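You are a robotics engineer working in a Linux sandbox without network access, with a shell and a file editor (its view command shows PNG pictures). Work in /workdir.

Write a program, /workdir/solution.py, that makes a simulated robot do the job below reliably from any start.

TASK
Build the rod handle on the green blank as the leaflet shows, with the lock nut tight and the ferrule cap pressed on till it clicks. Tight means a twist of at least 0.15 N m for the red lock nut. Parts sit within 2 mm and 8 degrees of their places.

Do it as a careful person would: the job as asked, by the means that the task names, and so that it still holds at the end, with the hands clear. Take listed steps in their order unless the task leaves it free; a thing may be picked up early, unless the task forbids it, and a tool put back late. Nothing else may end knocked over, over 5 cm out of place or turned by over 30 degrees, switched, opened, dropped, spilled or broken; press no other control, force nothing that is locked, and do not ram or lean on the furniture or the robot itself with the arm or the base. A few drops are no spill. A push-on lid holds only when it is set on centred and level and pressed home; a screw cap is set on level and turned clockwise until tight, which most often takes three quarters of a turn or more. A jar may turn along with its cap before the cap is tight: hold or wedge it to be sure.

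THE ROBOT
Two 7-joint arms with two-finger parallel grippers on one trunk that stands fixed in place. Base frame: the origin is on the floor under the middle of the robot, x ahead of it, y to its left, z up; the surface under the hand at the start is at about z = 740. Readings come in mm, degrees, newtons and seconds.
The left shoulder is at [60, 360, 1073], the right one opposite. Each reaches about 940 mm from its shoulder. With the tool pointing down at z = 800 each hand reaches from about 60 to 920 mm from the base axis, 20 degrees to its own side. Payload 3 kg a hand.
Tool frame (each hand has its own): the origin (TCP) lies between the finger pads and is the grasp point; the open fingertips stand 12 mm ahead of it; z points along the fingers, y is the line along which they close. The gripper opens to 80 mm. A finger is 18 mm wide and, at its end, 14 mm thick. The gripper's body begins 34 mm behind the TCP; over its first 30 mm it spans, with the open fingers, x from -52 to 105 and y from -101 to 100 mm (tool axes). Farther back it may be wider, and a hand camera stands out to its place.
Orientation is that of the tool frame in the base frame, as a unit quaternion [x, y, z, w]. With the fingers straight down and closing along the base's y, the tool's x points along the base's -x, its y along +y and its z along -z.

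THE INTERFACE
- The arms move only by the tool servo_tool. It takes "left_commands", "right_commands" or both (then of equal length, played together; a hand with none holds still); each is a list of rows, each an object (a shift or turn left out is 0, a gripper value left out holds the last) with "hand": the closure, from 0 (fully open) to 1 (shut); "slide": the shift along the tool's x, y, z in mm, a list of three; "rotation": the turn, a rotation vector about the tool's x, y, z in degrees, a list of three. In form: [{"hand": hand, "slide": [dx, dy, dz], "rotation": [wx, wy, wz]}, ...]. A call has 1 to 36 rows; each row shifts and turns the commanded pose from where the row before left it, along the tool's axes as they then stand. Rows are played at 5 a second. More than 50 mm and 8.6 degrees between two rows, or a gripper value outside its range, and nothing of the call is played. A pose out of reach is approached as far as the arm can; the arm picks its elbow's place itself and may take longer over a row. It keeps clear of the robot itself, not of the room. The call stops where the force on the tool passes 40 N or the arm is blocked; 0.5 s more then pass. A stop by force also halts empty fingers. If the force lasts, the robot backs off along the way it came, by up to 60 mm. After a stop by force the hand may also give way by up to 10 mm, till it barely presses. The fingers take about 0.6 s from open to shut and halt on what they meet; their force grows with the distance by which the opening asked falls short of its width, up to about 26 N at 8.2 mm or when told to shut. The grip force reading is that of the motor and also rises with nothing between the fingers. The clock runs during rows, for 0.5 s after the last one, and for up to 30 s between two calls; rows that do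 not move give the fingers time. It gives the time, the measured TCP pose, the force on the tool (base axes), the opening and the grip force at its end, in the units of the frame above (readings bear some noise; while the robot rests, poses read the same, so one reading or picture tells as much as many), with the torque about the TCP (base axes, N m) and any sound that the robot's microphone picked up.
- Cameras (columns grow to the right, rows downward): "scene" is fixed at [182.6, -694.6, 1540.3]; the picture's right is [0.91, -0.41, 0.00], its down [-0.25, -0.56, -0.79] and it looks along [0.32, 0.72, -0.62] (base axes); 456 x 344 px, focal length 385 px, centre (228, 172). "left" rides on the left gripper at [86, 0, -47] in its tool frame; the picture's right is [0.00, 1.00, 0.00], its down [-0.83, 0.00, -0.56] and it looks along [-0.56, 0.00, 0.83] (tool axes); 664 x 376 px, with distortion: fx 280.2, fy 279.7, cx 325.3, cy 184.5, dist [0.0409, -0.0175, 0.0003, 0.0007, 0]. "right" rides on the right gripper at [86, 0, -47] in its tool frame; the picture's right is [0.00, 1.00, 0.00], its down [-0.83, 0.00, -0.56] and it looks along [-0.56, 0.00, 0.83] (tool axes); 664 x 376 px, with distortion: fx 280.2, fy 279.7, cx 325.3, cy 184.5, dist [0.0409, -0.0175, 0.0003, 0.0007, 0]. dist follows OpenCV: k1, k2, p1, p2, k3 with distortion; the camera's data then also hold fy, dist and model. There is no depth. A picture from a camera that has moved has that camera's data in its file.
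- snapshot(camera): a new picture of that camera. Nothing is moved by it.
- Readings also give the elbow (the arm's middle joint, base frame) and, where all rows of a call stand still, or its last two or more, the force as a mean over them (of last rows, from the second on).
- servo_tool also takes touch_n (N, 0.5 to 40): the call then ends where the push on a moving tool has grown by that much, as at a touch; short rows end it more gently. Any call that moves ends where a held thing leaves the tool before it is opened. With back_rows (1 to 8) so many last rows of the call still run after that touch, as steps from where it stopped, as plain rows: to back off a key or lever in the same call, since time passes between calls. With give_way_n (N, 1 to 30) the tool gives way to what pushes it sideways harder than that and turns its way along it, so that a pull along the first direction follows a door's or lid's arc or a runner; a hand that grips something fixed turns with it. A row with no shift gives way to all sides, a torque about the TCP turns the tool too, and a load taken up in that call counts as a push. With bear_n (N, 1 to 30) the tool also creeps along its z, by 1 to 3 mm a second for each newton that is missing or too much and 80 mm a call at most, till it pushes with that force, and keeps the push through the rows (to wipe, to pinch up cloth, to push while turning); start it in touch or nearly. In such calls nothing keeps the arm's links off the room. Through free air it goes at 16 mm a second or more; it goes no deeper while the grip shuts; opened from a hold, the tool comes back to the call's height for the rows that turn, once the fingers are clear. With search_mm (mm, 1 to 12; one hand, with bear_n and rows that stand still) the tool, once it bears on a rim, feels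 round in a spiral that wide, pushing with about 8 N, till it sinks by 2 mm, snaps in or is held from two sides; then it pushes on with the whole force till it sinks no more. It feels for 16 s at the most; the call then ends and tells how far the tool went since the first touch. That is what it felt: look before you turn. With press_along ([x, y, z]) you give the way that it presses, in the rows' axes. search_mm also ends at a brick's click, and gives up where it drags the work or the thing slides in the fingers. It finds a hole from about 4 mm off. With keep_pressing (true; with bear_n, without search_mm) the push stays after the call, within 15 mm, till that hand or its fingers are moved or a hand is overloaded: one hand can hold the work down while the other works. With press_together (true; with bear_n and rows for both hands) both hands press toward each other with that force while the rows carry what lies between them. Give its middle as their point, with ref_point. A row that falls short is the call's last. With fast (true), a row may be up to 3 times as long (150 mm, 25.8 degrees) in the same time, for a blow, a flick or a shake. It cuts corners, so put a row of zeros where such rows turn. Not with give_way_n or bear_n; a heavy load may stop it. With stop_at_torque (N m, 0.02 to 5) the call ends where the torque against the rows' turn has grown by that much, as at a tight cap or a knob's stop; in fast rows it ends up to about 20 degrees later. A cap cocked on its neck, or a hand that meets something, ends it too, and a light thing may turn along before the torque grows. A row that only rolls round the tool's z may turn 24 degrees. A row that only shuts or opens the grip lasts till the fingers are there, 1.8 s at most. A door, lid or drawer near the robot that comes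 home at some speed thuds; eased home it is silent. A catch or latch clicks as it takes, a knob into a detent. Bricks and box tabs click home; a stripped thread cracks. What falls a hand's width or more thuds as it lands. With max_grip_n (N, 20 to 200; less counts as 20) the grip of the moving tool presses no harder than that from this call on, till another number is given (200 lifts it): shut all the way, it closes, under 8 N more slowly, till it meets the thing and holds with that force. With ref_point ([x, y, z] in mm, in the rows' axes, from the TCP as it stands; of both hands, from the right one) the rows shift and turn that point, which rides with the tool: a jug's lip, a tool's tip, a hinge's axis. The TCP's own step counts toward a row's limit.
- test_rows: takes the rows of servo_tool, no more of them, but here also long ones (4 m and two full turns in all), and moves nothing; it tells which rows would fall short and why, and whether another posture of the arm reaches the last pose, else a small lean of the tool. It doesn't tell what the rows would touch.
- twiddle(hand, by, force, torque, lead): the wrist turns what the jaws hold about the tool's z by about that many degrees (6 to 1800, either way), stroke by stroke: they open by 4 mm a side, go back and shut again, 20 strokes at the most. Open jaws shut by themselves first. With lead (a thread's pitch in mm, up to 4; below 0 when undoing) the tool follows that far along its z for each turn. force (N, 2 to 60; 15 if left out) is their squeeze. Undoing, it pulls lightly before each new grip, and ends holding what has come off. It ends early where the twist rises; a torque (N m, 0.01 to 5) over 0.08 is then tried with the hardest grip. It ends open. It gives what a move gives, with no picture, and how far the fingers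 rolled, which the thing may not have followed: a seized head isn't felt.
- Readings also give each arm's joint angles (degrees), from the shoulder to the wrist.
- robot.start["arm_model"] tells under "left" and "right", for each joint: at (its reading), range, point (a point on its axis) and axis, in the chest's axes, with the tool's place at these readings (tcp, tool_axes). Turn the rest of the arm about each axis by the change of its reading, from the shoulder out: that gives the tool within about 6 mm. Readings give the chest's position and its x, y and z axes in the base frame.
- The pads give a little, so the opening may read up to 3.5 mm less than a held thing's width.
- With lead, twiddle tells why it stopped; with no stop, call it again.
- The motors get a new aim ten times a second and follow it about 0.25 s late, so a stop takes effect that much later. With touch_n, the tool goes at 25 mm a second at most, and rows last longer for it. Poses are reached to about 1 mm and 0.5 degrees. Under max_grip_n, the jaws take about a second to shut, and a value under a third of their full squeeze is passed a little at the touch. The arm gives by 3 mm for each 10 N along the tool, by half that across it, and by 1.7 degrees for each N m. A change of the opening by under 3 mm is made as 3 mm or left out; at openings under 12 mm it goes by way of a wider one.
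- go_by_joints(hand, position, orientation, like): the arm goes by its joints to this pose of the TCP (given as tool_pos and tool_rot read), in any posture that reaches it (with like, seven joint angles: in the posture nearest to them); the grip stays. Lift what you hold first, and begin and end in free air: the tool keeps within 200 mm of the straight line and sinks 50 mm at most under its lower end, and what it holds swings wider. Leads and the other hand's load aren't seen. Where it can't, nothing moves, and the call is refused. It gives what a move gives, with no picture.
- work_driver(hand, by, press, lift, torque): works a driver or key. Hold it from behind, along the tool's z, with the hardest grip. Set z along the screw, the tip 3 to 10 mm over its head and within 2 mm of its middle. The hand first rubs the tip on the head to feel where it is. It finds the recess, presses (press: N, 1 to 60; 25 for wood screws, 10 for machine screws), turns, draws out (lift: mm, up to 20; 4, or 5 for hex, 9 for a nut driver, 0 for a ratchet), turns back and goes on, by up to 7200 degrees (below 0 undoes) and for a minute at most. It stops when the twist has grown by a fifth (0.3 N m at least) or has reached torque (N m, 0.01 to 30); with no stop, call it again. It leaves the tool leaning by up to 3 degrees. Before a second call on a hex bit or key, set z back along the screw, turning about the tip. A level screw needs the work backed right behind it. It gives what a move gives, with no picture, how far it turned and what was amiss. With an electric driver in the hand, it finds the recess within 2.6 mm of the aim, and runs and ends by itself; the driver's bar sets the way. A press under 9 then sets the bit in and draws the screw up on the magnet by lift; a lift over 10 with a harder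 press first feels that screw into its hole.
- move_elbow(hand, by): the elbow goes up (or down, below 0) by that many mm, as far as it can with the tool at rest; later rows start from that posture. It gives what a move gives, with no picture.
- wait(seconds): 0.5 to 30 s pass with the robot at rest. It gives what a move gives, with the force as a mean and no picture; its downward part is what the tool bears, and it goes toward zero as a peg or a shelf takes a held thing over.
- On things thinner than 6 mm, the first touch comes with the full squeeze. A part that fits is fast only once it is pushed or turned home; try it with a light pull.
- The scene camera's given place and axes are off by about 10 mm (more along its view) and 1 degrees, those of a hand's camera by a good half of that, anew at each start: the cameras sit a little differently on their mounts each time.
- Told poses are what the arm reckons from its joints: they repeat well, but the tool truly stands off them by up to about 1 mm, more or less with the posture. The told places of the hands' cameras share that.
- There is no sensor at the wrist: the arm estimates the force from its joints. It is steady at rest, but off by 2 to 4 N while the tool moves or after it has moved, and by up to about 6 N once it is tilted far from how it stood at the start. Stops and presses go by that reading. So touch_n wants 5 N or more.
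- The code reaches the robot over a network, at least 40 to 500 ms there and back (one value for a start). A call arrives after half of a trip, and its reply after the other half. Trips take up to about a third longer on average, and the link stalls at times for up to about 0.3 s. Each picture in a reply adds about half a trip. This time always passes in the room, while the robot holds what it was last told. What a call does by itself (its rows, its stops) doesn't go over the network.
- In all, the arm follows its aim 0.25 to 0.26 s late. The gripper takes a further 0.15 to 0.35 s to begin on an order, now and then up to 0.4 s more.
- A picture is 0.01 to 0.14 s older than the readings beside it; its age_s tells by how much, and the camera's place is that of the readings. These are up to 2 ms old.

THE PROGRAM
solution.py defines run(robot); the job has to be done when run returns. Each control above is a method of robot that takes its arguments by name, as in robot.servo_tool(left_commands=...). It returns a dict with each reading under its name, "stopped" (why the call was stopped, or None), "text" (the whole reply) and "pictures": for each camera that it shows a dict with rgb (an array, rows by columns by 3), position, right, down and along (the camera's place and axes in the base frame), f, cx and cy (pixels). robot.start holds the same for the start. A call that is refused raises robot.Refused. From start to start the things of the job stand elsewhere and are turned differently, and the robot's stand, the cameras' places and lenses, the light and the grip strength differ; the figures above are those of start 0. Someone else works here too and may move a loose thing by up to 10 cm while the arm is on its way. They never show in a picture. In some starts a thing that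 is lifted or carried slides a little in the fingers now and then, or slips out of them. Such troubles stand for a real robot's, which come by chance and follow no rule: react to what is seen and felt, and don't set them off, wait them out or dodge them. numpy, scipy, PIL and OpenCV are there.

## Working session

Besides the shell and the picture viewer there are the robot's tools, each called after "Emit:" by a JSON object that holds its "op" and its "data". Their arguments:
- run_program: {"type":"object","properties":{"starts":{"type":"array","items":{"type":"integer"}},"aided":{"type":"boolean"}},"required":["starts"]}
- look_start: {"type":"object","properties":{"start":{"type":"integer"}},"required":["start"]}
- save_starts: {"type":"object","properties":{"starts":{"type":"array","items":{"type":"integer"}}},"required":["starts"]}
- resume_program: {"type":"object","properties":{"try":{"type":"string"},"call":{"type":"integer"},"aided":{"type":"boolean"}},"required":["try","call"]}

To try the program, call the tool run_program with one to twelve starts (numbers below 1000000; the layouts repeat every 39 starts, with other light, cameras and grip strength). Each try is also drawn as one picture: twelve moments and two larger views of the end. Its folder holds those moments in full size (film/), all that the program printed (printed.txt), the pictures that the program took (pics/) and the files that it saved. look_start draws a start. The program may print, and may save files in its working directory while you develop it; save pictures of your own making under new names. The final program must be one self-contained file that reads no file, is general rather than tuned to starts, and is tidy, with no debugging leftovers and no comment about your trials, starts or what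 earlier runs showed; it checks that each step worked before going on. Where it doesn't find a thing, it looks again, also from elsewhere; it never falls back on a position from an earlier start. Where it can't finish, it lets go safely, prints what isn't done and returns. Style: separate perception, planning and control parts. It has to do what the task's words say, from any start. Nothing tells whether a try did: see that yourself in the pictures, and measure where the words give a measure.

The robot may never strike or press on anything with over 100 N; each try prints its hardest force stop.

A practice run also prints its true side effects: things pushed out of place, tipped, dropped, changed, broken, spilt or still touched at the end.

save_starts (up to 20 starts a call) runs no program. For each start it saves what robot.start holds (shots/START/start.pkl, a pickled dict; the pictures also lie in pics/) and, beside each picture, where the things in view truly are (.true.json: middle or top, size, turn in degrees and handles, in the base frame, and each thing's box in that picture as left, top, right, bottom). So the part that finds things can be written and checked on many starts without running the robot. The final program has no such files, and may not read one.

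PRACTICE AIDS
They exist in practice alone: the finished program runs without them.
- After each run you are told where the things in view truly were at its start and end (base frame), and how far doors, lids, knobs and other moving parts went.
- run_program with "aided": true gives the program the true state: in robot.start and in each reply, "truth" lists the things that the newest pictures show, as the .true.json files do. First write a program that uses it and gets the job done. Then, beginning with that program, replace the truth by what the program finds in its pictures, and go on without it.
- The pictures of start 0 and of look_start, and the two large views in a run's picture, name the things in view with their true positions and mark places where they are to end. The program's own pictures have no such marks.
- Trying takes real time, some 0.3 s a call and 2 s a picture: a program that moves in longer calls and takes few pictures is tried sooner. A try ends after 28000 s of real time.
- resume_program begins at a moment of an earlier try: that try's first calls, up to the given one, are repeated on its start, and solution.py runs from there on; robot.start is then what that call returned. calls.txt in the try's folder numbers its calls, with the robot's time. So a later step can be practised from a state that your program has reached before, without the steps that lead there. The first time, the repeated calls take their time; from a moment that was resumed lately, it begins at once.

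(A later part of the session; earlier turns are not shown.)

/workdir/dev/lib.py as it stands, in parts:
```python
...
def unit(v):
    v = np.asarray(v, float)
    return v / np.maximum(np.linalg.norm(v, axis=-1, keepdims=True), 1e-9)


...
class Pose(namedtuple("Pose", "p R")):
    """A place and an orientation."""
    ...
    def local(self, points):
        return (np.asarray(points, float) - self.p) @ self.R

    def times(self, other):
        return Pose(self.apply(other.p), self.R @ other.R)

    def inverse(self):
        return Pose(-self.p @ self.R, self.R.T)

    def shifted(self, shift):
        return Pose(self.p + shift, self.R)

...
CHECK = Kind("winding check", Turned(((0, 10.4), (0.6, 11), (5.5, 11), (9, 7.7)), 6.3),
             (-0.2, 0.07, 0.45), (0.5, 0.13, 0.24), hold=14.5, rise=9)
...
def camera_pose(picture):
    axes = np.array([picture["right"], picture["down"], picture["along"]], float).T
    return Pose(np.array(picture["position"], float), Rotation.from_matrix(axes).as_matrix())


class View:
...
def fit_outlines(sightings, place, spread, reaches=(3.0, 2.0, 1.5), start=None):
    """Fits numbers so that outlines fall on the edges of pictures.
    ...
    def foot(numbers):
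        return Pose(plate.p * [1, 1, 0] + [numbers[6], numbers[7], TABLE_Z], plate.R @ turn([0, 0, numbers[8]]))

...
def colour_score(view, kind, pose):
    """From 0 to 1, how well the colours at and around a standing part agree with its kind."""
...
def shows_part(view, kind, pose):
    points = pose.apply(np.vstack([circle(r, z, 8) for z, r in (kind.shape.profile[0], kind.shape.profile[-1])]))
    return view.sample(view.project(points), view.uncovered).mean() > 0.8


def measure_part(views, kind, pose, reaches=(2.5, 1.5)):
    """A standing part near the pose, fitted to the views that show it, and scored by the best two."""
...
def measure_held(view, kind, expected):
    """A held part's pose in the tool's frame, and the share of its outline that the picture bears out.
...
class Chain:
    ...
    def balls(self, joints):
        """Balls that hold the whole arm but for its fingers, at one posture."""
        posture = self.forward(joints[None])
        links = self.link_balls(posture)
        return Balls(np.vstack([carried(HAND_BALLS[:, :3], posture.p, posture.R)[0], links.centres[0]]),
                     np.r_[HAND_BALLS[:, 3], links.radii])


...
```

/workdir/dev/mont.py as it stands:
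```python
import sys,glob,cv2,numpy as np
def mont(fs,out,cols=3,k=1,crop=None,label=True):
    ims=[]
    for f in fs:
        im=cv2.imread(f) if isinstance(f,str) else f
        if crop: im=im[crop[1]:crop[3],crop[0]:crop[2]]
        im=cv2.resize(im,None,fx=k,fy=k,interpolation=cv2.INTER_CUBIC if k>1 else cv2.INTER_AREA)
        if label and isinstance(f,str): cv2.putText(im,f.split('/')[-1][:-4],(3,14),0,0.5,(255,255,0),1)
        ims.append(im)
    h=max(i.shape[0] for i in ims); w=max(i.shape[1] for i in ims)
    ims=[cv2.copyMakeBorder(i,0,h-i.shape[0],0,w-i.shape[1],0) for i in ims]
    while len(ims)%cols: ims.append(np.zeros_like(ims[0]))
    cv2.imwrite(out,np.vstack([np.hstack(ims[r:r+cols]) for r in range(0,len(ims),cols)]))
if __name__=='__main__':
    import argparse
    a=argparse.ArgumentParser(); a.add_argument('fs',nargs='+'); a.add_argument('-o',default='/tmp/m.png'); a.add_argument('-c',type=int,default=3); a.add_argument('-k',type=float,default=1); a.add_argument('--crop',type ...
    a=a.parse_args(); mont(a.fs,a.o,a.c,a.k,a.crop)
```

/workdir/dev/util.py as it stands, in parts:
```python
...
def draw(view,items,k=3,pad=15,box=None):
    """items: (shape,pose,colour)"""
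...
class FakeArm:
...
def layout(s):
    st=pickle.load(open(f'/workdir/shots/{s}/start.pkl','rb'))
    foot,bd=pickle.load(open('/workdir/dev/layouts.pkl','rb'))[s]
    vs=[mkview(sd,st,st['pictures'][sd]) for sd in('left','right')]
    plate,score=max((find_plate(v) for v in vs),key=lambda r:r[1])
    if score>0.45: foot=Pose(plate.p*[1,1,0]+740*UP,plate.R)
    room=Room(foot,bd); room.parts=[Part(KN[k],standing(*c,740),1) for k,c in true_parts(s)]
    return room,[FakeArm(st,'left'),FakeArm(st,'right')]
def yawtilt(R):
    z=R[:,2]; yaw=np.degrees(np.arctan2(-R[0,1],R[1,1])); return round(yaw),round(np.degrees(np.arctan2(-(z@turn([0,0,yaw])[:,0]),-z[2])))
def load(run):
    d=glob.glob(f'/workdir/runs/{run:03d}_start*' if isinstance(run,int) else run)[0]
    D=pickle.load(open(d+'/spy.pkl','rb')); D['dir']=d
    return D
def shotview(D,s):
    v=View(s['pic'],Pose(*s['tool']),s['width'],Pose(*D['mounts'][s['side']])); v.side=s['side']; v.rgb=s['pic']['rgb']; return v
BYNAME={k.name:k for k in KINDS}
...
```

```bash
cd /workdir && dev/py -c "
from util import *
for s in (5,11,27,33): print(s,layout(s)[0].foot.p)"
```

```text
5 [675.6   73.18 740.  ]
11 [ 665.26 -235.57  740.  ]
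27 [613.27 -76.92 740.  ]
33 [ 659.95 -125.32  740.  ]
```

Emit:
{"op": "run_program", "data": {"starts": [5,11], "aided": true}}

```text
start 5: the program ran to its end; ended at 98 s after 44 calls; force stops 0; side effects: none; picture: runs/019_start5/film.png
truly, at the start (base frame, mm): rubber butt ring middle [785.0, 94.0, 749.0], turned -78.0 degrees; pale cork ring middle [551.0, 448.0, 746.0], turned -62.0 degrees; dark cork ring middle [794.0, 290.0, 746.0], turned 112.0 degrees; pale cork ring middle [828.0, 20.0, 746.0], turned 157.0 degrees; pale cork ring middle [541.0, 6.0, 746.0], turned 38.0 degrees; dark cork ring middle [747.0, 182.0, 746.0], turned 102.0 degrees; pale cork ring middle [480.0, 192.0, 746.0], turned 51.0 degrees; gold trim ring middle [647.0, 278.0, 744.0], turned 68.0 degrees; reel seat middle [723.0, -107.0, 777.0], turned -76.0 degrees; sliding hood middle [750.0, 22.0, 747.0], turned 127.0 degrees; tapered fore grip middle [565.0, -128.0, 757.0], turned -13.0 degrees; winding check middle [652.0, -57.0, 744.0], turned 172.0 degrees; red lock nut middle [531.0, -57.0, 746.0], turned -40.0 degrees; yellow ferrule cap middle [768.0, -136.0, 749.0], turned 8.0 degrees
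truly, at the end (base frame, mm): rubber butt ring middle [785.0, 94.0, 749.0], turned -78.0 degrees; pale cork ring middle [551.0, 448.0, 746.0], turned -62.0 degrees; dark cork ring middle [794.0, 290.0, 746.0], turned 112.0 degrees; pale cork ring middle [828.0, 20.0, 746.0], turned 157.0 degrees; pale cork ring middle [541.0, 6.0, 746.0], turned 38.0 degrees; dark cork ring middle [747.0, 182.0, 746.0], turned 102.0 degrees; pale cork ring middle [480.0, 192.0, 746.0], turned 51.0 degrees; gold trim ring middle [647.0, 278.0, 744.0], turned 68.0 degrees; reel seat middle [723.0, -107.0, 777.0], turned -76.0 degrees; sliding hood middle [750.0, 22.0, 747.0], turned 127.0 degrees; tapered fore grip middle [565.0, -128.0, 757.0], turned -13.0 degrees; winding check middle [652.0, -57.0, 744.0], turned 172.0 degrees; red lock nut middle [531.0, -57.0, 746.0], turned -40.0 degrees; yellow ferrule cap middle [768.0, -136.0, 749.0], turned 8.0 degrees
left 14 calls 44 pics 0 cpu 0 []

start 11: the program ran to its end; ended at 87 s after 44 calls; force stops 0; side effects: none; picture: runs/019_start11/film.png
truly, at the start (base frame, mm): rubber butt ring middle [390.0, -304.0, 749.0], turned -73.0 degrees; pale cork ring middle [714.0, 102.0, 746.0], turned -112.0 degrees; dark cork ring middle [769.0, -58.0, 746.0], turned -36.0 degrees; pale cork ring middle [628.0, -62.0, 746.0], turned -140.0 degrees; pale cork ring middle [519.0, -186.0, 746.0], turned 110.0 degrees; dark cork ring middle [753.0, 8.0, 746.0], turned 28.0 degrees; pale cork ring middle [792.0, -201.0, 746.0], turned 109.0 degrees; gold trim ring middle [528.0, -385.0, 744.0], turned 148.0 degrees; reel seat middle [513.0, -280.0, 777.0], turned 153.0 degrees; sliding hood middle [858.0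, -237.0, 747.0], turned 21.0 degrees; tapered fore grip middle [636.0, -325.0, 757.0], turned 73.0 degrees; winding check middle [781.0, -559.0, 744.0], turned -24.0 degrees; red lock nut middle [708.0, -397.0, 746.0], turned 169.0 degrees; yellow ferrule cap middle [786.0, -253.0, 749.0], turned -79.0 degrees
truly, at the end (base frame, mm): rubber butt ring middle [390.0, -304.0, 749.0], turned -73.0 degrees; pale cork ring middle [714.0, 102.0, 746.0], turned -112.0 degrees; dark cork ring middle [769.0, -58.0, 746.0], turned -36.0 degrees; pale cork ring middle [628.0, -62.0, 746.0], turned -140.0 degrees; pale cork ring middle [519.0, -186.0, 746.0], turned 110.0 degrees; dark cork ring middle [753.0, 8.0, 746.0], turned 28.0 degrees; pale cork ring middle [792.0, -201.0, 746.0], turned 109.0 degrees; gold trim ring middle [528.0, -385.0, 744.0], turned 148.0 degrees; reel seat middle [513.0, -280.0, 777.0], turned 153.0 degrees; sliding hood middle [858.0, -237.0, 747.0], turned 21.0 degrees; tapered fore grip middle [636.0, -325.0, 757.0], turned 73.0 degrees; winding check middle [781.0, -559.0, 744.0], turned -24.0 degrees; red lock nut middle [708.0, -397.0, 746.0], turned 169.0 degrees; yellow ferrule cap middle [786.0, -253.0, 749.0], turned -79.0 degrees
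left 14 calls 44 pics 0 cpu 0 []
```

```bash
cd /workdir && cat > /tmp/a.py <<'E'
from util import *
ims=[]
for s,sd in ((5,'left'),(11,'right')):
    D=load(f'/workdir/runs/019_start{s}'); st=D['start']
    for side,j,pic,tool in pickle.load(open(D['dir']+'/scene.pkl','rb')):
        if side!=sd: continue
        cam=camera_pose(pic); k=2
        im=cv2.resize(np.ascontiguousarray(pic['rgb'][...,::-1]),None,fx=k,fy=k,interpolation=cv2.INTER_CUBIC)
        a=FakeArm(st,side); B=a.chain.balls(j); mask=np.zeros(im.shape[:2],np.uint8); U=[]
        for c,r in zip(*B):
            q=cam.local(c)
            if q[2]>50:
                n=unit(q); e1=unit(np.cross(n,[0,1,0])); e2=np.cross(n,e1); t=np.linspace(0,6.28,40)[:,None]
                P=q+r*(np.cos(t)*e1+np.sin(t)*e2); uv=((P[:,:2]/P[:,2:]*pic['f']+[pic['cx'],pic['cy']])*k).astype(np.int32); cv2.fillConvexPoly(mask,uv,1); U.append(uv.mean(0))
        cs,_=cv2.findContours(mask,cv2.RETR_LIST,cv2.CHAIN_APPROX_NONE); cv2.drawContours(im,cs,-1,(0,0,255),1)
        c=np.array(U[-10]).astype(int); x0=np.clip(c[0]-230,0,912-460); y0=np.clip(c[1]-150,0,688-400)
        ims.append(im[y0:y0+400,x0:x0+460])
ims=ims[:4]+ims[5:9]
cv2.imwrite('/tmp/m.png',np.vstack([np.hstack(ims[:4]),np.hstack(ims[4:])]))
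E
dev/py /tmp/a.py
```

```text
(no output)
```

View /tmp/m.png

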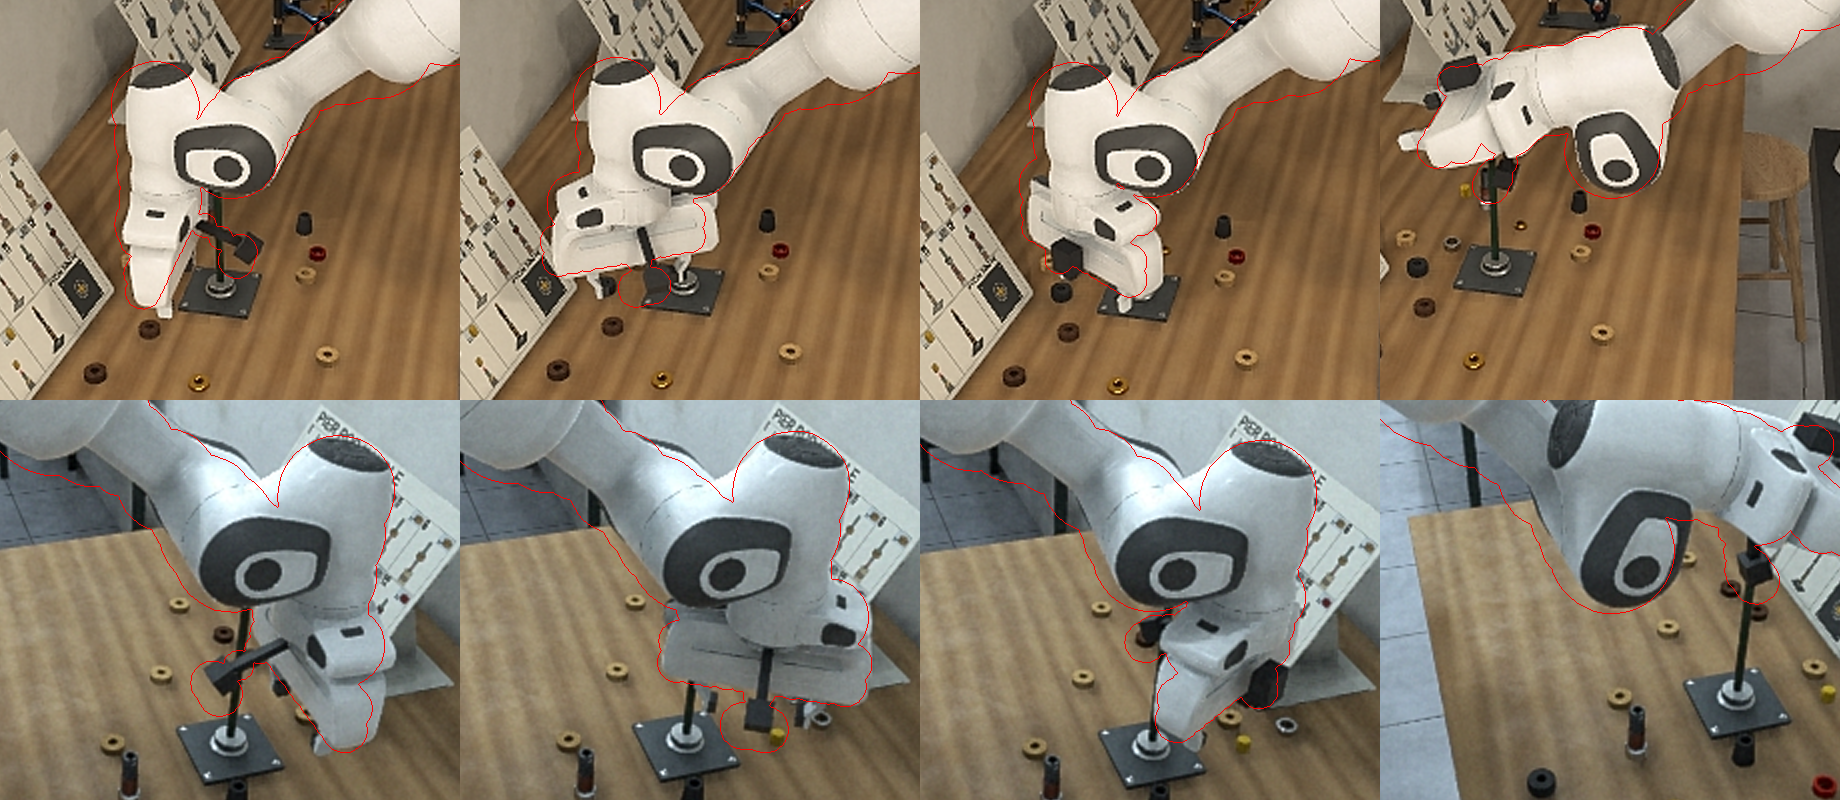

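```bash
cd /workdir && cut -c1-200 runs/018_start7/notes.txt; grep -n "winding" runs/018_start4/notes.txt | cut -c1-200; cat > /tmp/a.py <<'E'
from util import *
D=load('/workdir/runs/018_start7')
for i in range(23,36):
    n,k,r=D['log'][i]
    T=[(t['centre'],t.get('tilt')) for t in r.get('truth',[]) if 'butt' in t['name'] or ('dark' in t['name'] and t['centre'][0]<600)]
    print(i+1,n,r.get('time_s'),r.get('right_tool_pos'),r.get('right_width'),r.get('right_grasp_force'),T,(r.get('stopped') or '')[:70],r.get('heard') or '')
print(D['log'][31][2]['text'][:700])
print([ (np.round(x['slide'],0).tolist()) for x in D['log'][31][1]['right_commands']])
D=load('/workdir/runs/018_start4')
ims=[]
for s in D['shots']:
    if s['tag']=='pick_up' and s['loc']['kind']=='winding check':
        v=shotview(D,s); p=Pose(*s['loc']['part'][1]); ims.append(draw(v,[(CHECK.shape,p,(0,0,255))],k=5,pad=25))
        m=measure_part([v],CHECK,p,(8.,4.,2.5,1.5)); print(m.pose.p,m.score,colour_score(v,CHECK,m.pose),shows_part(v,CHECK,p),v.width,yawtilt(v.tool.R))
h=min(i.shape[0] for i in ims); cv2.imwrite('/tmp/m.png',np.hstack([i[:h] for i in ims]))
E
dev/py /tmp/a.py
```

```text
[15] left [ 1.7 -0.2  2.7] [714.2 -80.5 740. ] [0.9 0.6 0.5]
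[23] right [ 0.2 -3.4  2.4] [714.7 -80.  740. ] [0.9 0.6 0.8]
[23] parts 14 of 14 []
[26] rubber butt ring right cost 0.4 seen [0.3 1.3 0. ] 0.53
[31]    grip [-0.8  0.1  0.4] 31.1
[32] MISHAP the right arm was stopped on its way up: stopped in row 10 (right hand): the held thing left the tool; the commanded pose is now the measured one
[41] parts 13 of 14 ['rubber butt ring']
[41] MISHAP no rubber butt ring was found within reach
[48] parts 13 of 14 ['rubber butt ring']
[48] MISHAP no rubber butt ring was found within reach
[55] parts 13 of 14 ['rubber butt ring']
[55] MISHAP no rubber butt ring was found within reach
[62] parts 13 of 14 ['rubber butt ring']
109:[376] winding check right cost 0.3 seen [-0.6  2.3  0. ] 0.13
110:[376] MISHAP the winding check was no longer there
112:[388] winding check right cost 0.5 seen [-1.3  2.   0. ] 0.14
113:[388] MISHAP the winding check was no longer there
115:[400] winding check right cost 0.6 seen [-1.6 -0.9  0. ] 0.19
116:[400] MISHAP the winding check was no longer there
118:[412] winding check right cost 0.5 seen [-2.2  0.9  0. ] 0.14
119:[412] MISHAP the winding check was no longer there
24 go_by_joints 53.8 [578.1, 7.3, 1093.1] 80.0 0.0 [([578.0, 8.0, 749.0], 0), ([524.0, 109.0, 746.0], 0)]  
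25 servo_tool 57.7 [577.1, 7.7, 816.6] 48.1 0.1 [([578.0, 8.0, 749.0], 0), ([524.0, 109.0, 746.0], 0)]  
26 snapshot None None None None [([578.0, 8.0, 749.0], 0), ([524.0, 109.0, 746.0], 0)]  
27 servo_tool 59.8 [577.6, 8.2, 781.8] 48.1 0.0 [([578.0, 8.0, 749.0], 0), ([524.0, 109.0, 746.0], 0)]  
28 snapshot None None None None [([578.0, 8.0, 749.0], 0), ([524.0, 109.0, 746.0], 0)]  
29 servo_tool 62.5 [577.7, 8.5, 756.0] 48.1 0.1 [([578.0, 8.0, 749.0], 0), ([524.0, 109.0, 746.0], 0)]  
30 servo_tool 64.6 [577.7, 8.5, 756.1] 31.1 15.7 [([578.0, 7.0, 749.0], 0), ([524.0, 109.0, 746.0], 0)]  
31 snapshot None None None None [([578.0, 7.0, 749.0], 0), ([524.0, 109.0, 746.0], 0)]  
32 servo_tool 67.5 [577.3, 7.8, 1093.0] 19.9 0.0 [([549.0, 77.0, 764.0], 135), ([524.0, 109.0, 746.0], 0)] stopped in row 10 (right hand): the held thing left the tool; the comm thud
33 servo_tool 68.4 [577.5, 7.9, 1093.1] 0.0 0.0 [([589.0, 291.0, 757.0], 90), ([496.0, 152.0, 746.0], 0)]  
34 go_by_joints 70.7 [399.3, -479.9, 1149.9] 0.0 0.1 [([606.0, 342.0, 757.0], 90), ([496.0, 152.0, 746.0], 0)]  
35 servo_tool 73.7 [469.1, -189.6, 1074.4] 80.0 0.1 [([606.0, 342.0, 757.0], 90), ([496.0, 152.0, 746.0], 0)]  
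36 snapshot None None None None [([606.0, 342.0, 757.0], 90), ([496.0, 152.0, 746.0], 0)]  
time_s: 67.5
left_tool_pos: [399.7, 479.8, 1150.1]
left_tool_rot: [-0.001, 1.0, -0.002, -0.001]
left_ft_force: [1.3, -0.2, -0.5]
left_torque: [-0.03, 0.11, -0.37]
left_width: 80.0
left_grasp_force: 0.1
left_joint angles: [-18.5, -36.0, -0.8, 141.0, -0.3, 75.2, -18.9]
left_elbow: [-53.0, 323.0, 1377.1]
right_tool_pos: [577.3, 7.8, 1093.0]
right_tool_rot: [0.794, -0.608, 0.002, 0.0]
right_ft_force: [1.2, 0.3, -0.9]
right_torque: [0.17, 0.24, -0.01]
right_width: 19.9
right_grasp_force: 0.0
right_joint angles: [32.0, 14.4, 3.9, 96.3, -1.3, 69.3, -68.9]
right_elbow: [190.9, -271.2, 1359.0]
right joints allow a turn about the tool's z of: [190.0, -140.0]
chest position: [-0.4, -0.2, 1073.1]
chest 
[[-0.0, -0.0, -30.0], [-0.0, -0.0, -30.0], [0.0, 0.0, -39.0], [0.0, 0.0, -39.0], [0.0, 0.0, -39.0], [0.0, 0.0, -39.0], [0.0, 0.0, -39.0], [0.0, 0.0, -28.0], [0.0, 0.0, -28.0], [0.0, 0.0, -28.0]]Traceback (most recent call last):
  File "/tmp/a.py", line 14, in <module>
    m=measure_part([v],CHECK,p,(8.,4.,2.5,1.5)); print(m.pose.p,m.score,colour_score(v,CHECK,m.pose),shows_part(v,CHECK,p),v.width,yawtilt(v.tool.R))
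                                                                                                                           ^^^^^^^
AttributeError: 'View' object has no attribute 'width'
```

View /tmp/m.png

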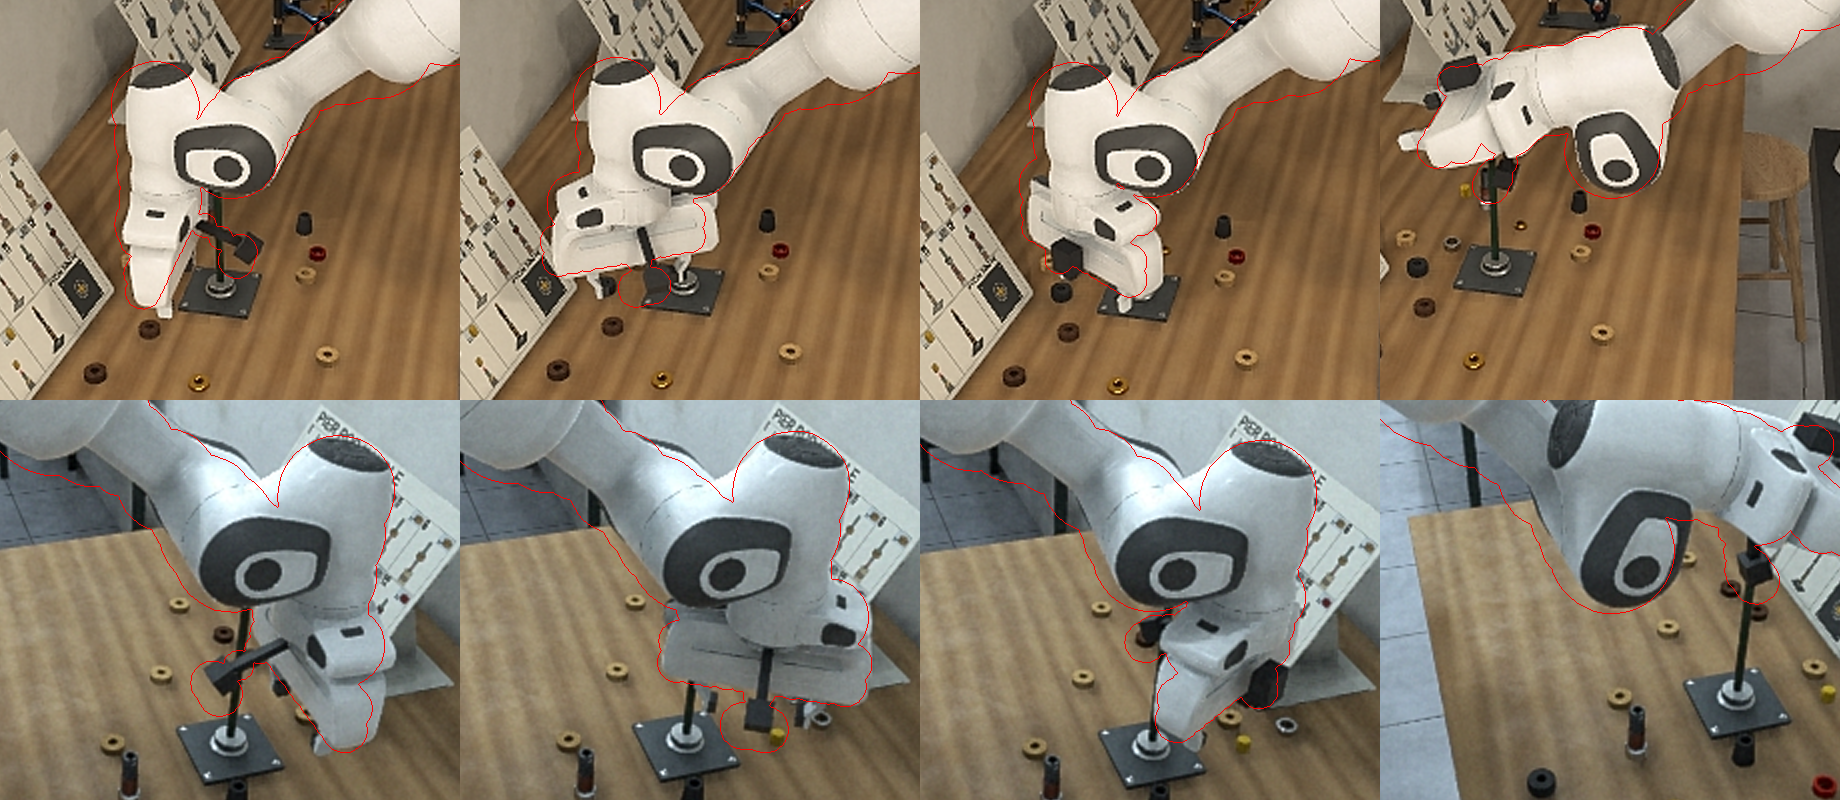

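```bash
cd /workdir
cat > /tmp/a.py <<'E'
from util import *
D=load('/workdir/runs/018_start4')
ims=[]
for s in D['shots']:
    if s['tag']=='pick_up' and s['loc']['kind']=='winding check':
        v=shotview(D,s); p=Pose(*s['loc']['part'][1]); m=measure_part([v],CHECK,p,(8.,4.,2.5,1.5)); ims.append(draw(v,[(CHECK.shape,m.pose,(0,0,255))],k=5,pad=25))
        print(p.p,m.pose.p,m.score,colour_score(v,CHECK,m.pose),yawtilt(v.tool.R))
h=min(i.shape[0] for i in ims); cv2.imwrite('/tmp/m.png',np.hstack([i[:h] for i in ims]))
E
dev/py /tmp/a.py; for s in 1 2 4; do grep -E "seen|held|touch at" runs/018_start$s/notes.txt | cut -c1-95 | sed -E 's/ +/ /g; s/ stopped.*//' | awk '/seen/{printf "\n"} {printf "%s ",$0}' | cut -c1-190; done
```

```text
[ 779.92 -300.3   740.  ] [ 779.32 -298.04  740.  ] 0.13475785880092553 0.15973599790633441 (90, 0)
[ 780.78 -299.98  740.  ] [ 779.5  -298.01  740.  ] 0.1423234930214089 0.16857070610241873 (90, 0)
[ 780.93 -297.27  740.  ] [ 779.34 -298.2   740.  ] 0.18790855032603995 0.22324260678952534 (90, 0)
[ 781.29 -299.09  740.  ] [ 779.13 -298.15  740.  ] 0.13676373576855944 0.1627733774080469 (90, 0)

[26] rubber butt ring left cost 0.4 seen [ 0.5 -0.7 0. ] 0.67 [35] held [ 3.3 0. -2.1] -0.5 0.41 blank [ 0.1 -0.5 0. ] 0.86 
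[50] pale cork ring left cost 0.1 seen [ 0.3 -0.2 0. ] 0.77 [59] held [-1.1 0. -0.1] -0.2 0.33 blank [ 0.1 -0.3 0. ] 0.75 [65] touch at [-0.8 -0.7 -5.4] [ 0.5 -1.6 -0.1] [66] search [ -1.8 -
[75] dark cork ring left cost 0.3 seen [ 0.4 -0.4 0. ] 0.79 [84] held [-1.9 0. 0.2] -0.9 0.43 blank [-0.3 0. 0. ] 0.79 
[99] pale cork ring left cost 0.3 seen [0.5 0.2 0. ] 0.79 [108] held [ 2.5 0. -2. ] 1.1 0.37 blank [-0.5 -0. 0. ] 0.77 [114] touch at [-0.4 -0.5 -6. ] [ 0.6 -1.1 0.3] [115] search [ -0.8 -0.
[125] pale cork ring right cost 0.4 seen [-0.7 0.4 0. ] 0.67 [134] held [ 0.8 0. -1.3] 0.4 0.30 blank [-0.3 0.4 0. ] 0.83 [138] touch at [ 1. 0.4 -5.3] [ 3.6 -1.7 -0.6] [139] search [ 2.3 0.
[148] dark cork ring right cost 0.2 seen [-0.8 0.5 0. ] 0.67 [157] held [ 1.2 0. -1.2] 0.1 0.28 blank [-0.5 0. 0. ] 0.78 [163] touch at [-0.6 -0.1 -3.6] [ 1.8 -1.3 0.1] [164] search [ 2.1 1.
[173] pale cork ring right cost 2.6 seen [-0.2 -0. 0. ] 0.79 [182] held [-0.6 0. -0.4] -2.1 0.49 blank [ 0.1 -0.1 0. ] 0.72 
[195] gold trim ring right cost 0.2 seen [0.4 0.6 0. ] 0.70 [204] held [ 1.8 0. -2.3] -0.2 0.35 blank [0.4 0.2 0. ] 0.76 
[216] reel seat right cost 0.2 seen [0.7 0.2 0. ] 0.58 [225] held [ 1.4 0. -2.3] -0.3 0.58 blank [ 0.4 -0.3 0. ] 0.80 
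[240] sliding hood right cost 0.2 seen [ 0.8 -0.9 0. ] 0.79 [249] held [ 1.6 0. -2. ] -0.1 0.55 blank [ 0.7 -0.4 0. ] 0.71 
[261] red lock nut right cost 0.9 seen [ 0.5 -0.1 0. ] 0.61 [270] held [ 2.4 0. -2.2] 0.8 0.35 blank [ 0.7 -0.1 0. ] 0.75 
[355] tapered fore grip right cost 0.1 seen [0.7 0.2 0. ] 0.65 [364] held [ 4.6 0. -3.9] 1.3 0.46 blank [ 0.5 -0. 0. ] 0.77 [368] touch at [-0. 0.8 -5.5] [ 3.7 -0.2 0.4] [369] search [ 0.6 1
[378] winding check right cost 3.7 seen [ 0.7 -0.2 0. ] 0.65 [387] held [ 1.7 0. -2.2] -0.8 0.60 blank [0.2 0.3 0. ] 0.66 
[399] yellow ferrule cap right cost 0.2 seen [ 1.2 -0.5 0. ] 0.82 [408] held [ 1.9 0. -1.9] 0.1 0.56 blank [0.2 0.3 0. ] 0.61 

[26] rubber butt ring right cost 1.0 seen [0.3 0.2 0. ] 0.68 [35] held [ 0.1 0. -0.5] -0.1 0.47 blank [ 0. -0.3 0. ] 0.71 [41] touch at [-0.3 0.6 -5.4] [-0.2 -0.4 0.7] [42] search [ -0.4 0.3
[51] pale cork ring right cost 0.2 seen [-0.2 0.6 0. ] 0.74 [60] held [ 1.5 0. -1.6] 1.8 0.55 blank [0.1 0.2 0. ] 0.74 
[75] dark cork ring right cost 0.3 seen [-0.2 0.2 0. ] 0.79 [84] held [-3. 0. 1.] -1.8 0.45 blank [-0.6 -0.3 0. ] 0.73 
[99] pale cork ring right cost 0.2 seen [-0.1 -0.2 0. ] 0.80 [108] held [-0.4 0. -0.5] -0.6 0.60 blank [-0.3 -0.2 0. ] 0.74 
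[123] pale cork ring right cost 0.3 seen [-0.3 -0.7 0. ] 0.78 [132] held [ 1.2 0. -1.3] 1.5 0.49 blank [-0.7 0.1 0. ] 0.72 
[146] dark cork ring left cost 0.5 seen [-0.8 0.9 0. ] 0.80 [155] held [-0.8 0. 0.4] -0.6 0.63 blank [-0.1 -0.1 0. ] 0.67 
[170] pale cork ring left cost 0.1 seen [-0.8 0.5 0. ] 0.75 [179] held [-1. 0. 0.7] -1.2 0.62 blank [-0.1 -0.2 0. ] 0.67 
[192] gold trim ring right cost 4.3 seen [-1.1 1.1 0. ] 0.79 [201] held [-0.3 0. -0.1] -0.9 0.63 blank [-0.4 -0.3 0. ] 0.76 
[216] reel seat right cost 0.2 seen [0.2 0.6 0. ] 0.60 [225] held [ 0.5 0. -0.6] 0.0 0.70 blank [-0.5 -0.4 0. ] 0.69 
[238] sliding hood left cost 0.4 seen [-1.1 -0. 0. ] 0.81 [247] held [ 1.3 0. -0.9] 0.5 0.57 blank [-0.3 -0. 0. ] 0.62 
[259] red lock nut left cost 0.2 seen [-0.8 0.4 0. ] 0.67 [268] held [ 1.6 0. -1.3] 3.2 0.49 blank [-0.1 0.7 0. ] 0.75 
[351] tapered fore grip right cost 0.3 seen [0.8 0.5 0. ] 0.70 [360] held [ 1. 0. -1.] 0.1 0.38 blank [0.2 0.1 0. ] 0.86 [366] touch at [-0.1 -0.5 -5. ] [ 0.3 -0.1 1.5] [367] search [ -1.1 -
[376] winding check right cost 0.2 seen [ 1.3 -0.2 0. ] 0.66 [385] held [ 0.8 0. -0.3] 3.3 0.36 blank [ 0.3 -0.2 0. ] 0.80 
[400] yellow ferrule cap right cost 0.2 seen [1.2 1.9 0. ] 0.35 [409] held [ 0.2 0. -0.7] -0.2 0.66 blank [0. 0.6 0. ] 0.72 [413] touch at [-0.7 -0.2 -6.2] [ 0.6 -0.6 1. ] [414] search [ -1.

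[26] rubber butt ring right cost 4.2 seen [ 1.2 -0.5 0. ] 0.61 [35] held [ 0.9 0. -1.3] -0.2 0.63 blank [0.6 0.3 0. ] 0.75 [41] touch at [-0.3 -0.3 -5.2] [1.6 0.5 1.3] [42] search [ -0.6 -0.
[51] pale cork ring right cost 0.2 seen [0.9 0. 0. ] 0.77 [60] held [ 3.1 0. -2.5] 1.6 0.42 blank [0.7 0.1 0. ] 0.75 [65] touch at [ 0.2 -0.1 -6. ] [1.7 0.1 1.3] [66] search [ -0.4 -0.7 -52.
[75] dark cork ring right cost 0.2 seen [0. 0.2 0. ] 0.77 [84] held [-2.7 0. 0.9] -2.2 0.50 blank [0.4 0.3 0. ] 0.78 
[98] pale cork ring right cost 0.1 seen [0.8 0.2 0. ] 0.78 [107] held [ 1. 0. -1.] 1.3 0.60 blank [0.4 0.3 0. ] 0.71 
[120] pale cork ring right cost 0.2 seen [0.5 0.2 0. ] 0.79 [129] held [-2.4 0. 1.2] -1.9 0.41 blank [0.1 0.3 0. ] 0.78 
[143] dark cork ring left cost 0.3 seen [1.4 0.2 0. ] 0.81 [152] held [ 0. 0. -0.6] -0.2 0.62 blank [-0.2 0. 0. ] 0.80 
[164] pale cork ring left cost 0.2 seen [0.2 0.6 0. ] 0.77 [173] held [ 1.7 0. -1.4] 1.4 0.58 blank [-0.1 0. 0. ] 0.80 
[188] gold trim ring left cost 0.1 seen [0.7 0.5 0. ] 0.76 [197] held [ 2.4 0. -1.9] 0.8 0.57 blank [ 0.1 -0.1 0. ] 0.81 
[213] reel seat right cost 0.5 seen [-0.4 1.2 0. ] 0.66 [222] held [ 0.1 0. -1. ] -0.1 0.72 blank [-0. 0.1 0. ] 0.73 
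[237] sliding hood right cost 2.6 seen [0.6 0.5 0. ] 0.79 [246] held [ 0.5 0. -0.8] -0.3 0.60 blank [0.4 0.3 0. ] 0.71 
[258] red lock nut right cost 0.1 seen [0.7 0.3 0. ] 0.64 [267] held [ 0.9 0. -1.1] 0.1 0.81 blank [0.6 0.2 0. ] 0.76 
[352] tapered fore grip right cost 0.6 seen [-0.4 0.9 0. ] 0.71 [361] held [ 0.4 0. -1. ] -0.4 0.38 blank [-0.3 0.3 0. ] 0.86 
[376] winding check right cost 0.3 seen [-0.6 2.3 0. ] 0.13 
[388] winding check right cost 0.5 seen [-1.3 2. 0. ] 0.14 
[400] winding check right cost 0.6 seen [-1.6 -0.9 0. ] 0.19 
[412] winding check right cost 0.5 seen [-2.2 0.9 0. ] 0.14 
```

View /tmp/m.png

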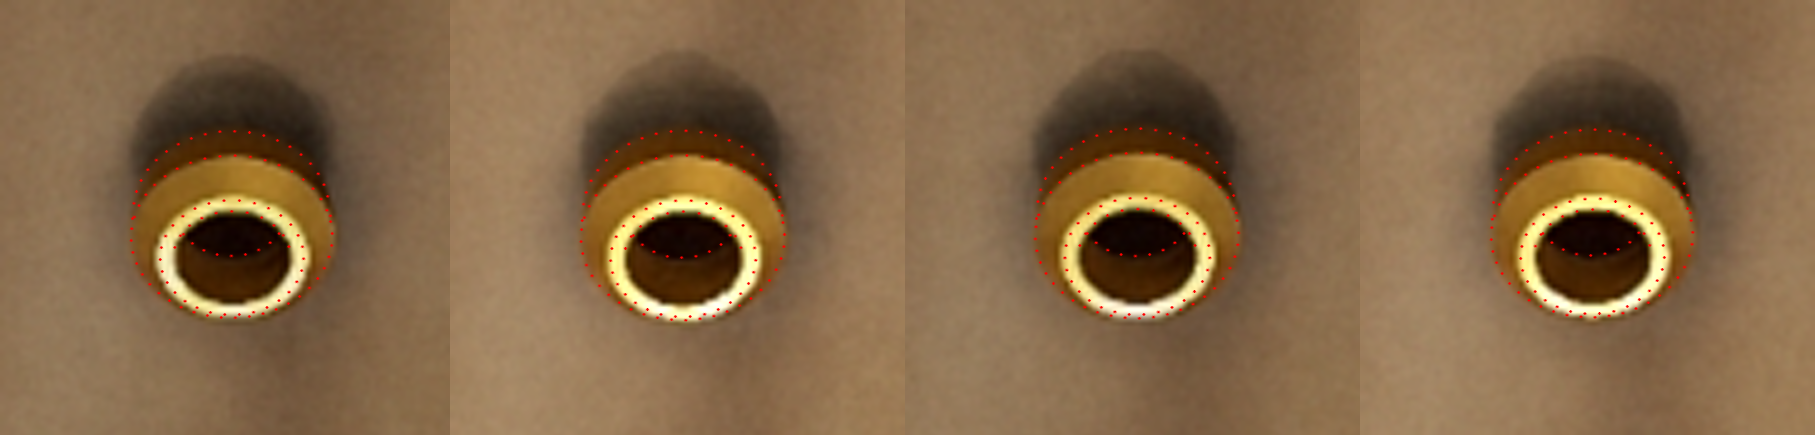

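```bash
cd /workdir && cat >> dev/util.py <<'E'
def true_at(D,call,name,near):
    T=[t for t in D['log'][call-1][2].get('truth',[]) if t['name']==name]
    return min(T,key=lambda t:np.linalg.norm(np.array(t['centre'])-near),default=None)
def cycles(D):
    """groups of shots: pick_up looks followed by thread looks"""
    out=[]
    for s in D['shots']:
        if s['tag'] not in('pick_up','thread'): continue
        if s['tag']=='pick_up' and (not out or out[-1][-1]['tag']=='thread' or s['line']<=out[-1][-1]['line']): out.append([])
        out[-1].append(s)
    return out
E
cat > /tmp/a.py <<'E'
from util import *
for st in (1,2,4):
    D=load(f'/workdir/runs/018_start{st}')
    for c in cycles(D):
        if len(c)<7: continue
        A,B,C,T1,T2,T3,T4=c; kind=BYNAME[A['loc']['kind']]; V=[shotview(D,s) for s in c]
        seen=Pose(*C['loc']['seen'][1])
        def fit(vs,z):
            n,s=fit_outlines([(v,kind.shape) for v in vs],lambda n,v,_:v.pose.inverse().times(seen.shifted(n)),[3,3,z],(2.5,1.5,1.5)); return n,s
        nB,sB=fit(V[1:2],1e-3); nAB,sAB=fit(V[:2],3); nC,sC=fit(V[2:3],1e-3)
        t=[true_at(D,s['call'],kind.name,v.tool.p) for s,v in zip(c,V)]
        loc=[v.tool.local(x['centre']) if x else None for v,x in zip(V,t)]
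        held=V[2].tool.inverse().times(seen); held=Pose(held.p*[1,0,1],held.R)
        fC,s1=measure_held(V[2],kind,held); fT,s2=measure_held(V[3],kind,held); fT2,s3=measure_held(V[4],kind,held)
        R=V[2].tool.R
        print(st,NK[kind.name].ljust(5),'B',(nB@R)[:2].round(1),'AB',(nAB@R).round(1),'C',(nC@R)[:2].round(1),'%.2f'%sC[0],'slide',(loc[3]-loc[2]).round(0),t[3]['tilt'],'| C',(fC.p-held.p)[[0,2]].round(1),'T',(fT.p-held.p)[[0,2]].round(1),(fT2.p-held.p)[[0,2]].round(1))
E
dev/py /tmp/a.py | sed -E 's/ +/ /g'
```

```text
1 butt B [-0. 0.1] AB [ 1.1 0.1 -1.2] C [-0.7 0.9] 0.46 slide [ 1. 1. -0.] 0 | C [ 0.9 -0.8] T [ 1. -0.8] [ 0.5 -0.6]
1 pale B [-0.3 -0.1] AB [-0.1 -0.1 -0.1] C [-0.9 0.9] 0.44 slide [ 1. 0. -1.] 0 | C [-0.9 -0.2] T [-1.4 2. ] [ 1. -1.3]
1 dark B [-0.4 0.1] AB [ 0.5 0. -0.8] C [-1.1 0.7] 0.57 slide [ 0. 1. -1.] 0 | C [-0.7 -0.4] T [-0.6 -0.5] [-0.8 -0.4]
1 pale B [-0.7 0.1] AB [ 0.1 0.1 -0.4] C [-1. 1.] 0.56 slide [ 0. 0. -0.] 0 | C [-1.4 0.1] T [-1.2 -0. ] [-1.2 -0. ]
1 pale B [-0.7 -0.2] AB [ 0.5 -0. -0.9] C [-0. -0.1] 0.24 slide [ 0. 1. -0.] 0 | C [ 1.4 -1.8] T [ 2.2 -2.2] [ 0. -0.9]
1 dark B [-0.6 -0.2] AB [ 1.6 0.3 -1.7] C [-0.3 0.8] 0.37 slide [ 0. 0. -0.] 0 | C [ 3.1 -2.3] T [ 2.9 -2.2] [ 2.8 -2.1]
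1 pale B [-0.4 0.1] AB [ 0.6 0. -0.7] C [-0.4 -0.3] 0.54 slide [ 1. 1. -1.] 0 | C [ 0.2 -0.9] T [ 0.2 -0.9] [ 0.2 -0.9]
1 trim B [-0.2 -0.3] AB [ 0.7 -0.1 -1.2] C [-1.1 -0.2] 0.27 slide [-1. -0. -0.] 0 | C [ 2.7 -2.7] T [ 2.7 -2.7] [ 2.7 -2.7]
1 seat B [-0.3 0.1] AB [ 0.7 0.1 -1.4] C [-0.5 -0.5] 0.64 slide [-1. -1. -0.] 0 | C [ 1.3 -2.3] T [ 1. -1.8] [ 0.8 -1.6]
1 hood B [-0.8 -0.1] AB [ 1. 0. -1.6] C [ 0.3 -0.2] 0.26 slide [-0. -1. 0.] 0 | C [ 1.2 -1.8] T [ 2.2 -2.3] [ 1.8 -2.1]
1 nut B [-1.1 -0. ] AB [ 1.7 0.1 -2.3] C [-0.7 -0.7] 0.35 slide [ 0. -1. 0.] 0 | C [ 1.5 -1.7] T [ 1.7 -1.8] [ 1.7 -1.8]
1 grip B [-0.2 0.4] AB [ 1. 0.2 -1.3] C [-0.2 -0.9] 0.62 slide [-1. 0. -0.] 0 | C [ 0.6 -0.9] T [ 0.8 -1.4] [ 0.7 -1.2]
1 check B [-0.3 0.1] AB [ 0.8 0.1 -1.2] C [-1. -0.] 0.45 slide [-0. -0. 1.] 0 | C [ 1.6 -1.7] T [ 2.1 -2.5] [ 1.8 -1.8]
1 cap B [-0.5 -0. ] AB [ 0.9 -0. -1.2] C [-1.1 -0.2] 0.42 slide [ 0. -1. -0.] 0 | C [ 0.8 -1.5] T [ 0.9 -1.5] [ 0.9 -1.5]
2 butt B [ 0. -0.3] AB [ 0.9 -0.2 -1. ] C [-0.7 -0.1] 0.55 slide [0. 1. 1.] 0 | C [-1.5 0.4] T [ 0.3 -0.6] [ 0.3 -0.5]
2 pale B [-0.6 0.1] AB [ 0. 0. -0.3] C [-0.9 0.5] 0.46 slide [-1. -0. -0.] 0 | C [ 1. -1.4] T [ 1.2 -1.4] [ 1.1 -1.4]
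2 dark B [ 0. -0.1] AB [ 0.5 -0.1 -0.6] C [-1.1 0.8] 0.56 slide [-0. 0. -1.] 0 | C [-0.2 -0.8] T [-1.4 -0. ] [-1.1 -0.2]
2 pale B [-0.2 0.1] AB [ 0.2 0. -0.3] C [-0.8 0.2] 0.44 slide [ 1. -0. -1.] 0 | C [-0.8 -0.3] T [-0.4 -0.5] [-0.5 -0.5]
2 pale B [-0.1 0. ] AB [ 0.4 0. -0.6] C [-0.4 0.1] 0.58 slide [-0. -1. -0.] 0 | C [-0.7 -0.1] T [ 1.1 -1.3] [ 1.2 -1.4]
2 dark B [-0. -0.1] AB [ 0.1 -0. -0.1] C [-0. 0.1] 0.64 slide [ 1. 0. -0.] 0 | C [-0.7 0.4] T [-0.8 0.5] [-1.1 0.7]
2 pale B [-0.1 0.1] AB [-0.2 0. 0.2] C [-0.1 0.2] 0.47 slide [-0. 1. -1.] 0 | C [-0.9 0.5] T [-1. 0.7] [-1.2 0.8]
2 trim B [-0.1 -0. ] AB [ 0.3 -0. -0.6] C [-0.2 0.3] 0.55 slide [-0. 1. 1.] 0 | C [-0.2 -0.2] T [-0.8 0.2] [-0.6 0.1]
2 seat B [0.2 0. ] AB [ 0.4 0. -0.4] C [-0.2 -0. ] 0.54 slide [-0. -0. 0.] 0 | C [ 0.4 -0.6] T [ 0.6 -0.7] [ 0.5 -0.7]
2 hood B [-0.2 -0.1] AB [ 0.1 -0.1 -0.2] C [ 0.1 -0.3] 0.64 slide [ 0. -1. 0.] 0 | C [ 0.6 -0.4] T [ 1.5 -1. ] [ 1. -0.7]
2 nut B [-0.1 -0.2] AB [-0.1 -0.1 0.1] C [-0.2 0.3] 0.73 slide [-0. 0. 0.] 0 | C [-0.1 -0.1] T [ 0.9 -0.7] [-0.2 -0.1]
2 grip B [ 0.2 -0. ] AB [ 0.6 -0.1 -0.6] C [ 0.1 -0.5] 0.47 slide [0. 0. 0.] 0 | C [ 1.1 -0.2] T [ 0.5 -0.7] [ 2. -0.9]
2 check B [ 0. -0.] AB [ 0.3 -0. -0.5] C [-0.3 -0.8] 0.52 slide [-0. -0. -1.] 0 | C [ 1.2 -1.6] T [ 1.6 -1.9] [ 1.6 -1.8]
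2 cap B [-0.2 -0.2] AB [ 0.1 -0.1 -0.2] C [-0.8 -0.3] 0.63 slide [ 0. -0. 0.] 0 | C [ 0.4 -1. ] T [ 0.6 -0.9] [ 0.7 -1. ]
4 butt B [0.3 0.2] AB [ 1. 0.1 -1.2] C [-0.7 0.8] 0.21 slide [-1. 0. -0.] 0 | C [ 0.5 -1. ] T [ 0.4 -1. ] [-0.1 -0.7]
4 pale B [-0.2 0.3] AB [ 0.1 0.2 -0.3] C [-0.5 0.8] 0.45 slide [-0. -1. -1.] 0 | C [-0.3 -0.2] T [-0.4 -0.1] [-0.4 -0.1]
4 dark B [-0.4 0.2] AB [ 0.5 0.1 -0.9] C [-0.9 -0.5] 0.57 slide [ 0. 1. -1.] 1 | C [-0.4 -0.7] T [-0.4 -0.6] [-0.6 -0.6]
4 pale B [-0.3 0.1] AB [ 0.1 0. -0.2] C [-0.1 0.2] 0.56 slide [ 0. 1. -0.] 0 | C [-0.3 -0.1] T [-0.7 0.3] [-0.7 0.3]
4 pale B [-0.4 0.2] AB [ 0.2 0.1 -0.4] C [-0.5 -0.8] 0.63 slide [-0. 1. -0.] 0 | C [-0.6 -0. ] T [-0.4 -0.1] [-0.5 -0.1]
4 dark B [ 0. -0.2] AB [ 0.6 -0.2 -0.7] C [-0.5 -0.1] 0.60 slide [-0. 0. -1.] 0 | C [ 0.1 -0.6] T [ 0. -0.6] [ 0.1 -0.7]
4 pale B [-0.6 -0.2] AB [ 0.2 -0. -0.4] C [-0.3 0.1] 0.46 slide [ 0. -0. 0.] 0 | C [ 1.1 -1.1] T [ 1.5 -1.3] [ 0.5 -0.7]
4 trim B [-0.4 -0.2] AB [ 0.8 0. -1.2] C [0.2 0.1] 0.50 slide [0. 0. 1.] 0 | C [ 1.1 -1. ] T [ 2.1 -1.8] [ 1.2 -1.1]
4 seat B [-0.2 0.1] AB [ 0.5 0.1 -0.8] C [-0.6 -0.2] 0.58 slide [-1. 1. -0.] 0 | C [ 0.2 -0.9] T [ 0.1 -1. ] [ 0. -0.9]
4 hood B [-0.6 -0. ] AB [ 0.4 -0.1 -0.9] C [-0.2 -0.2] 0.58 slide [-0. 0. 1.] 0 | C [ 0.8 -0.9] T [ 0.9 -1. ] [ 0.7 -0.9]
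4 nut B [-0.3 -0. ] AB [ 0.6 -0.1 -0.9] C [-0.6 0.1] 0.68 slide [1. 1. 0.] 0 | C [ 0.1 -0.5] T [ 0.9 -1. ] [ 1.2 -1.2]
4 grip B [-0. 0.] AB [ 0.5 0. -0.8] C [-0.3 -0.6] 0.50 slide [-0. -1. 0.] 0 | C [ 0.3 -0.9] T [ 1. -0.9] [ 0.9 -0.8]
```

```bash
cd /workdir && cat > /tmp/a.py <<'E'
from util import *
for st in (1,2,4):
    D=load(f'/workdir/runs/018_start{st}'); L=D['log']; row=[]
    for i,(n,k,r) in enumerate(L):
        if n=='servo_tool' and k.get('max_grip_n')==24:
            t='left' if 'left_commands' in k else 'right'; h='right' if t=='left' else 'left'
            nut=[x for x in r.get('truth',[]) if 'nut' in x['name']]; seat=[x for x in r.get('truth',[]) if 'seat' in x['name']]
            row.append((r[t+'_torque'][2],r[h+'_torque'][2],nut[0]['centre'][2] if nut else 0,nut[0]['turn'] if nut else 0,seat[0]['turn'] if seat else 0,r[t+'_grasp_force'],r[h+'_grasp_force'],r[t+'_width'],r[h+'_width']))
    a=np.array(row); print(st,'grip',a[-1,5:]); print(' turner',a[:,0]); print(' holder',a[:,1]); print(' z',(a[:,2]-900).astype(int),'\n nut',((np.diff(a[:,3])+180)%360-180).astype(int),'\n seat',a[:,4].astype(int))
E
dev/py /tmp/a.py; grep -h press runs/018_start[12]/notes.txt | cut -c1-150
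```

```text
[423] press 14 [ 615.7 -179.5 1030.6] [-2.7 -3.9 14.8] None None
[424] press 22 [ 615.5 -179.6 1029.4] [-4.7 -4.7 22.6] snap None
[425] press 14 [ 665.4  -30.2 1029.5] [-2.7 -2.5 13.9] None None
[426] press 22 [ 665.3  -30.4 1028.8] [-3.7 -3.7 22. ] snap NoneTraceback (most recent call last):
  File "/tmp/a.py", line 8, in <module>
    row.append((r[t+'_torque'][2],r[h+'_torque'][2],nut[0]['centre'][2] if nut else 0,nut[0]['turn'] if nut else 0,seat[0]['turn'] if seat else 0,r[t+'_grasp_force'],r[h+'_grasp_force'],r[t+'_width'],r[h+'_width']))
                                                                                      ~~~~~~^^^^^^^^
KeyError: 'turn'
```

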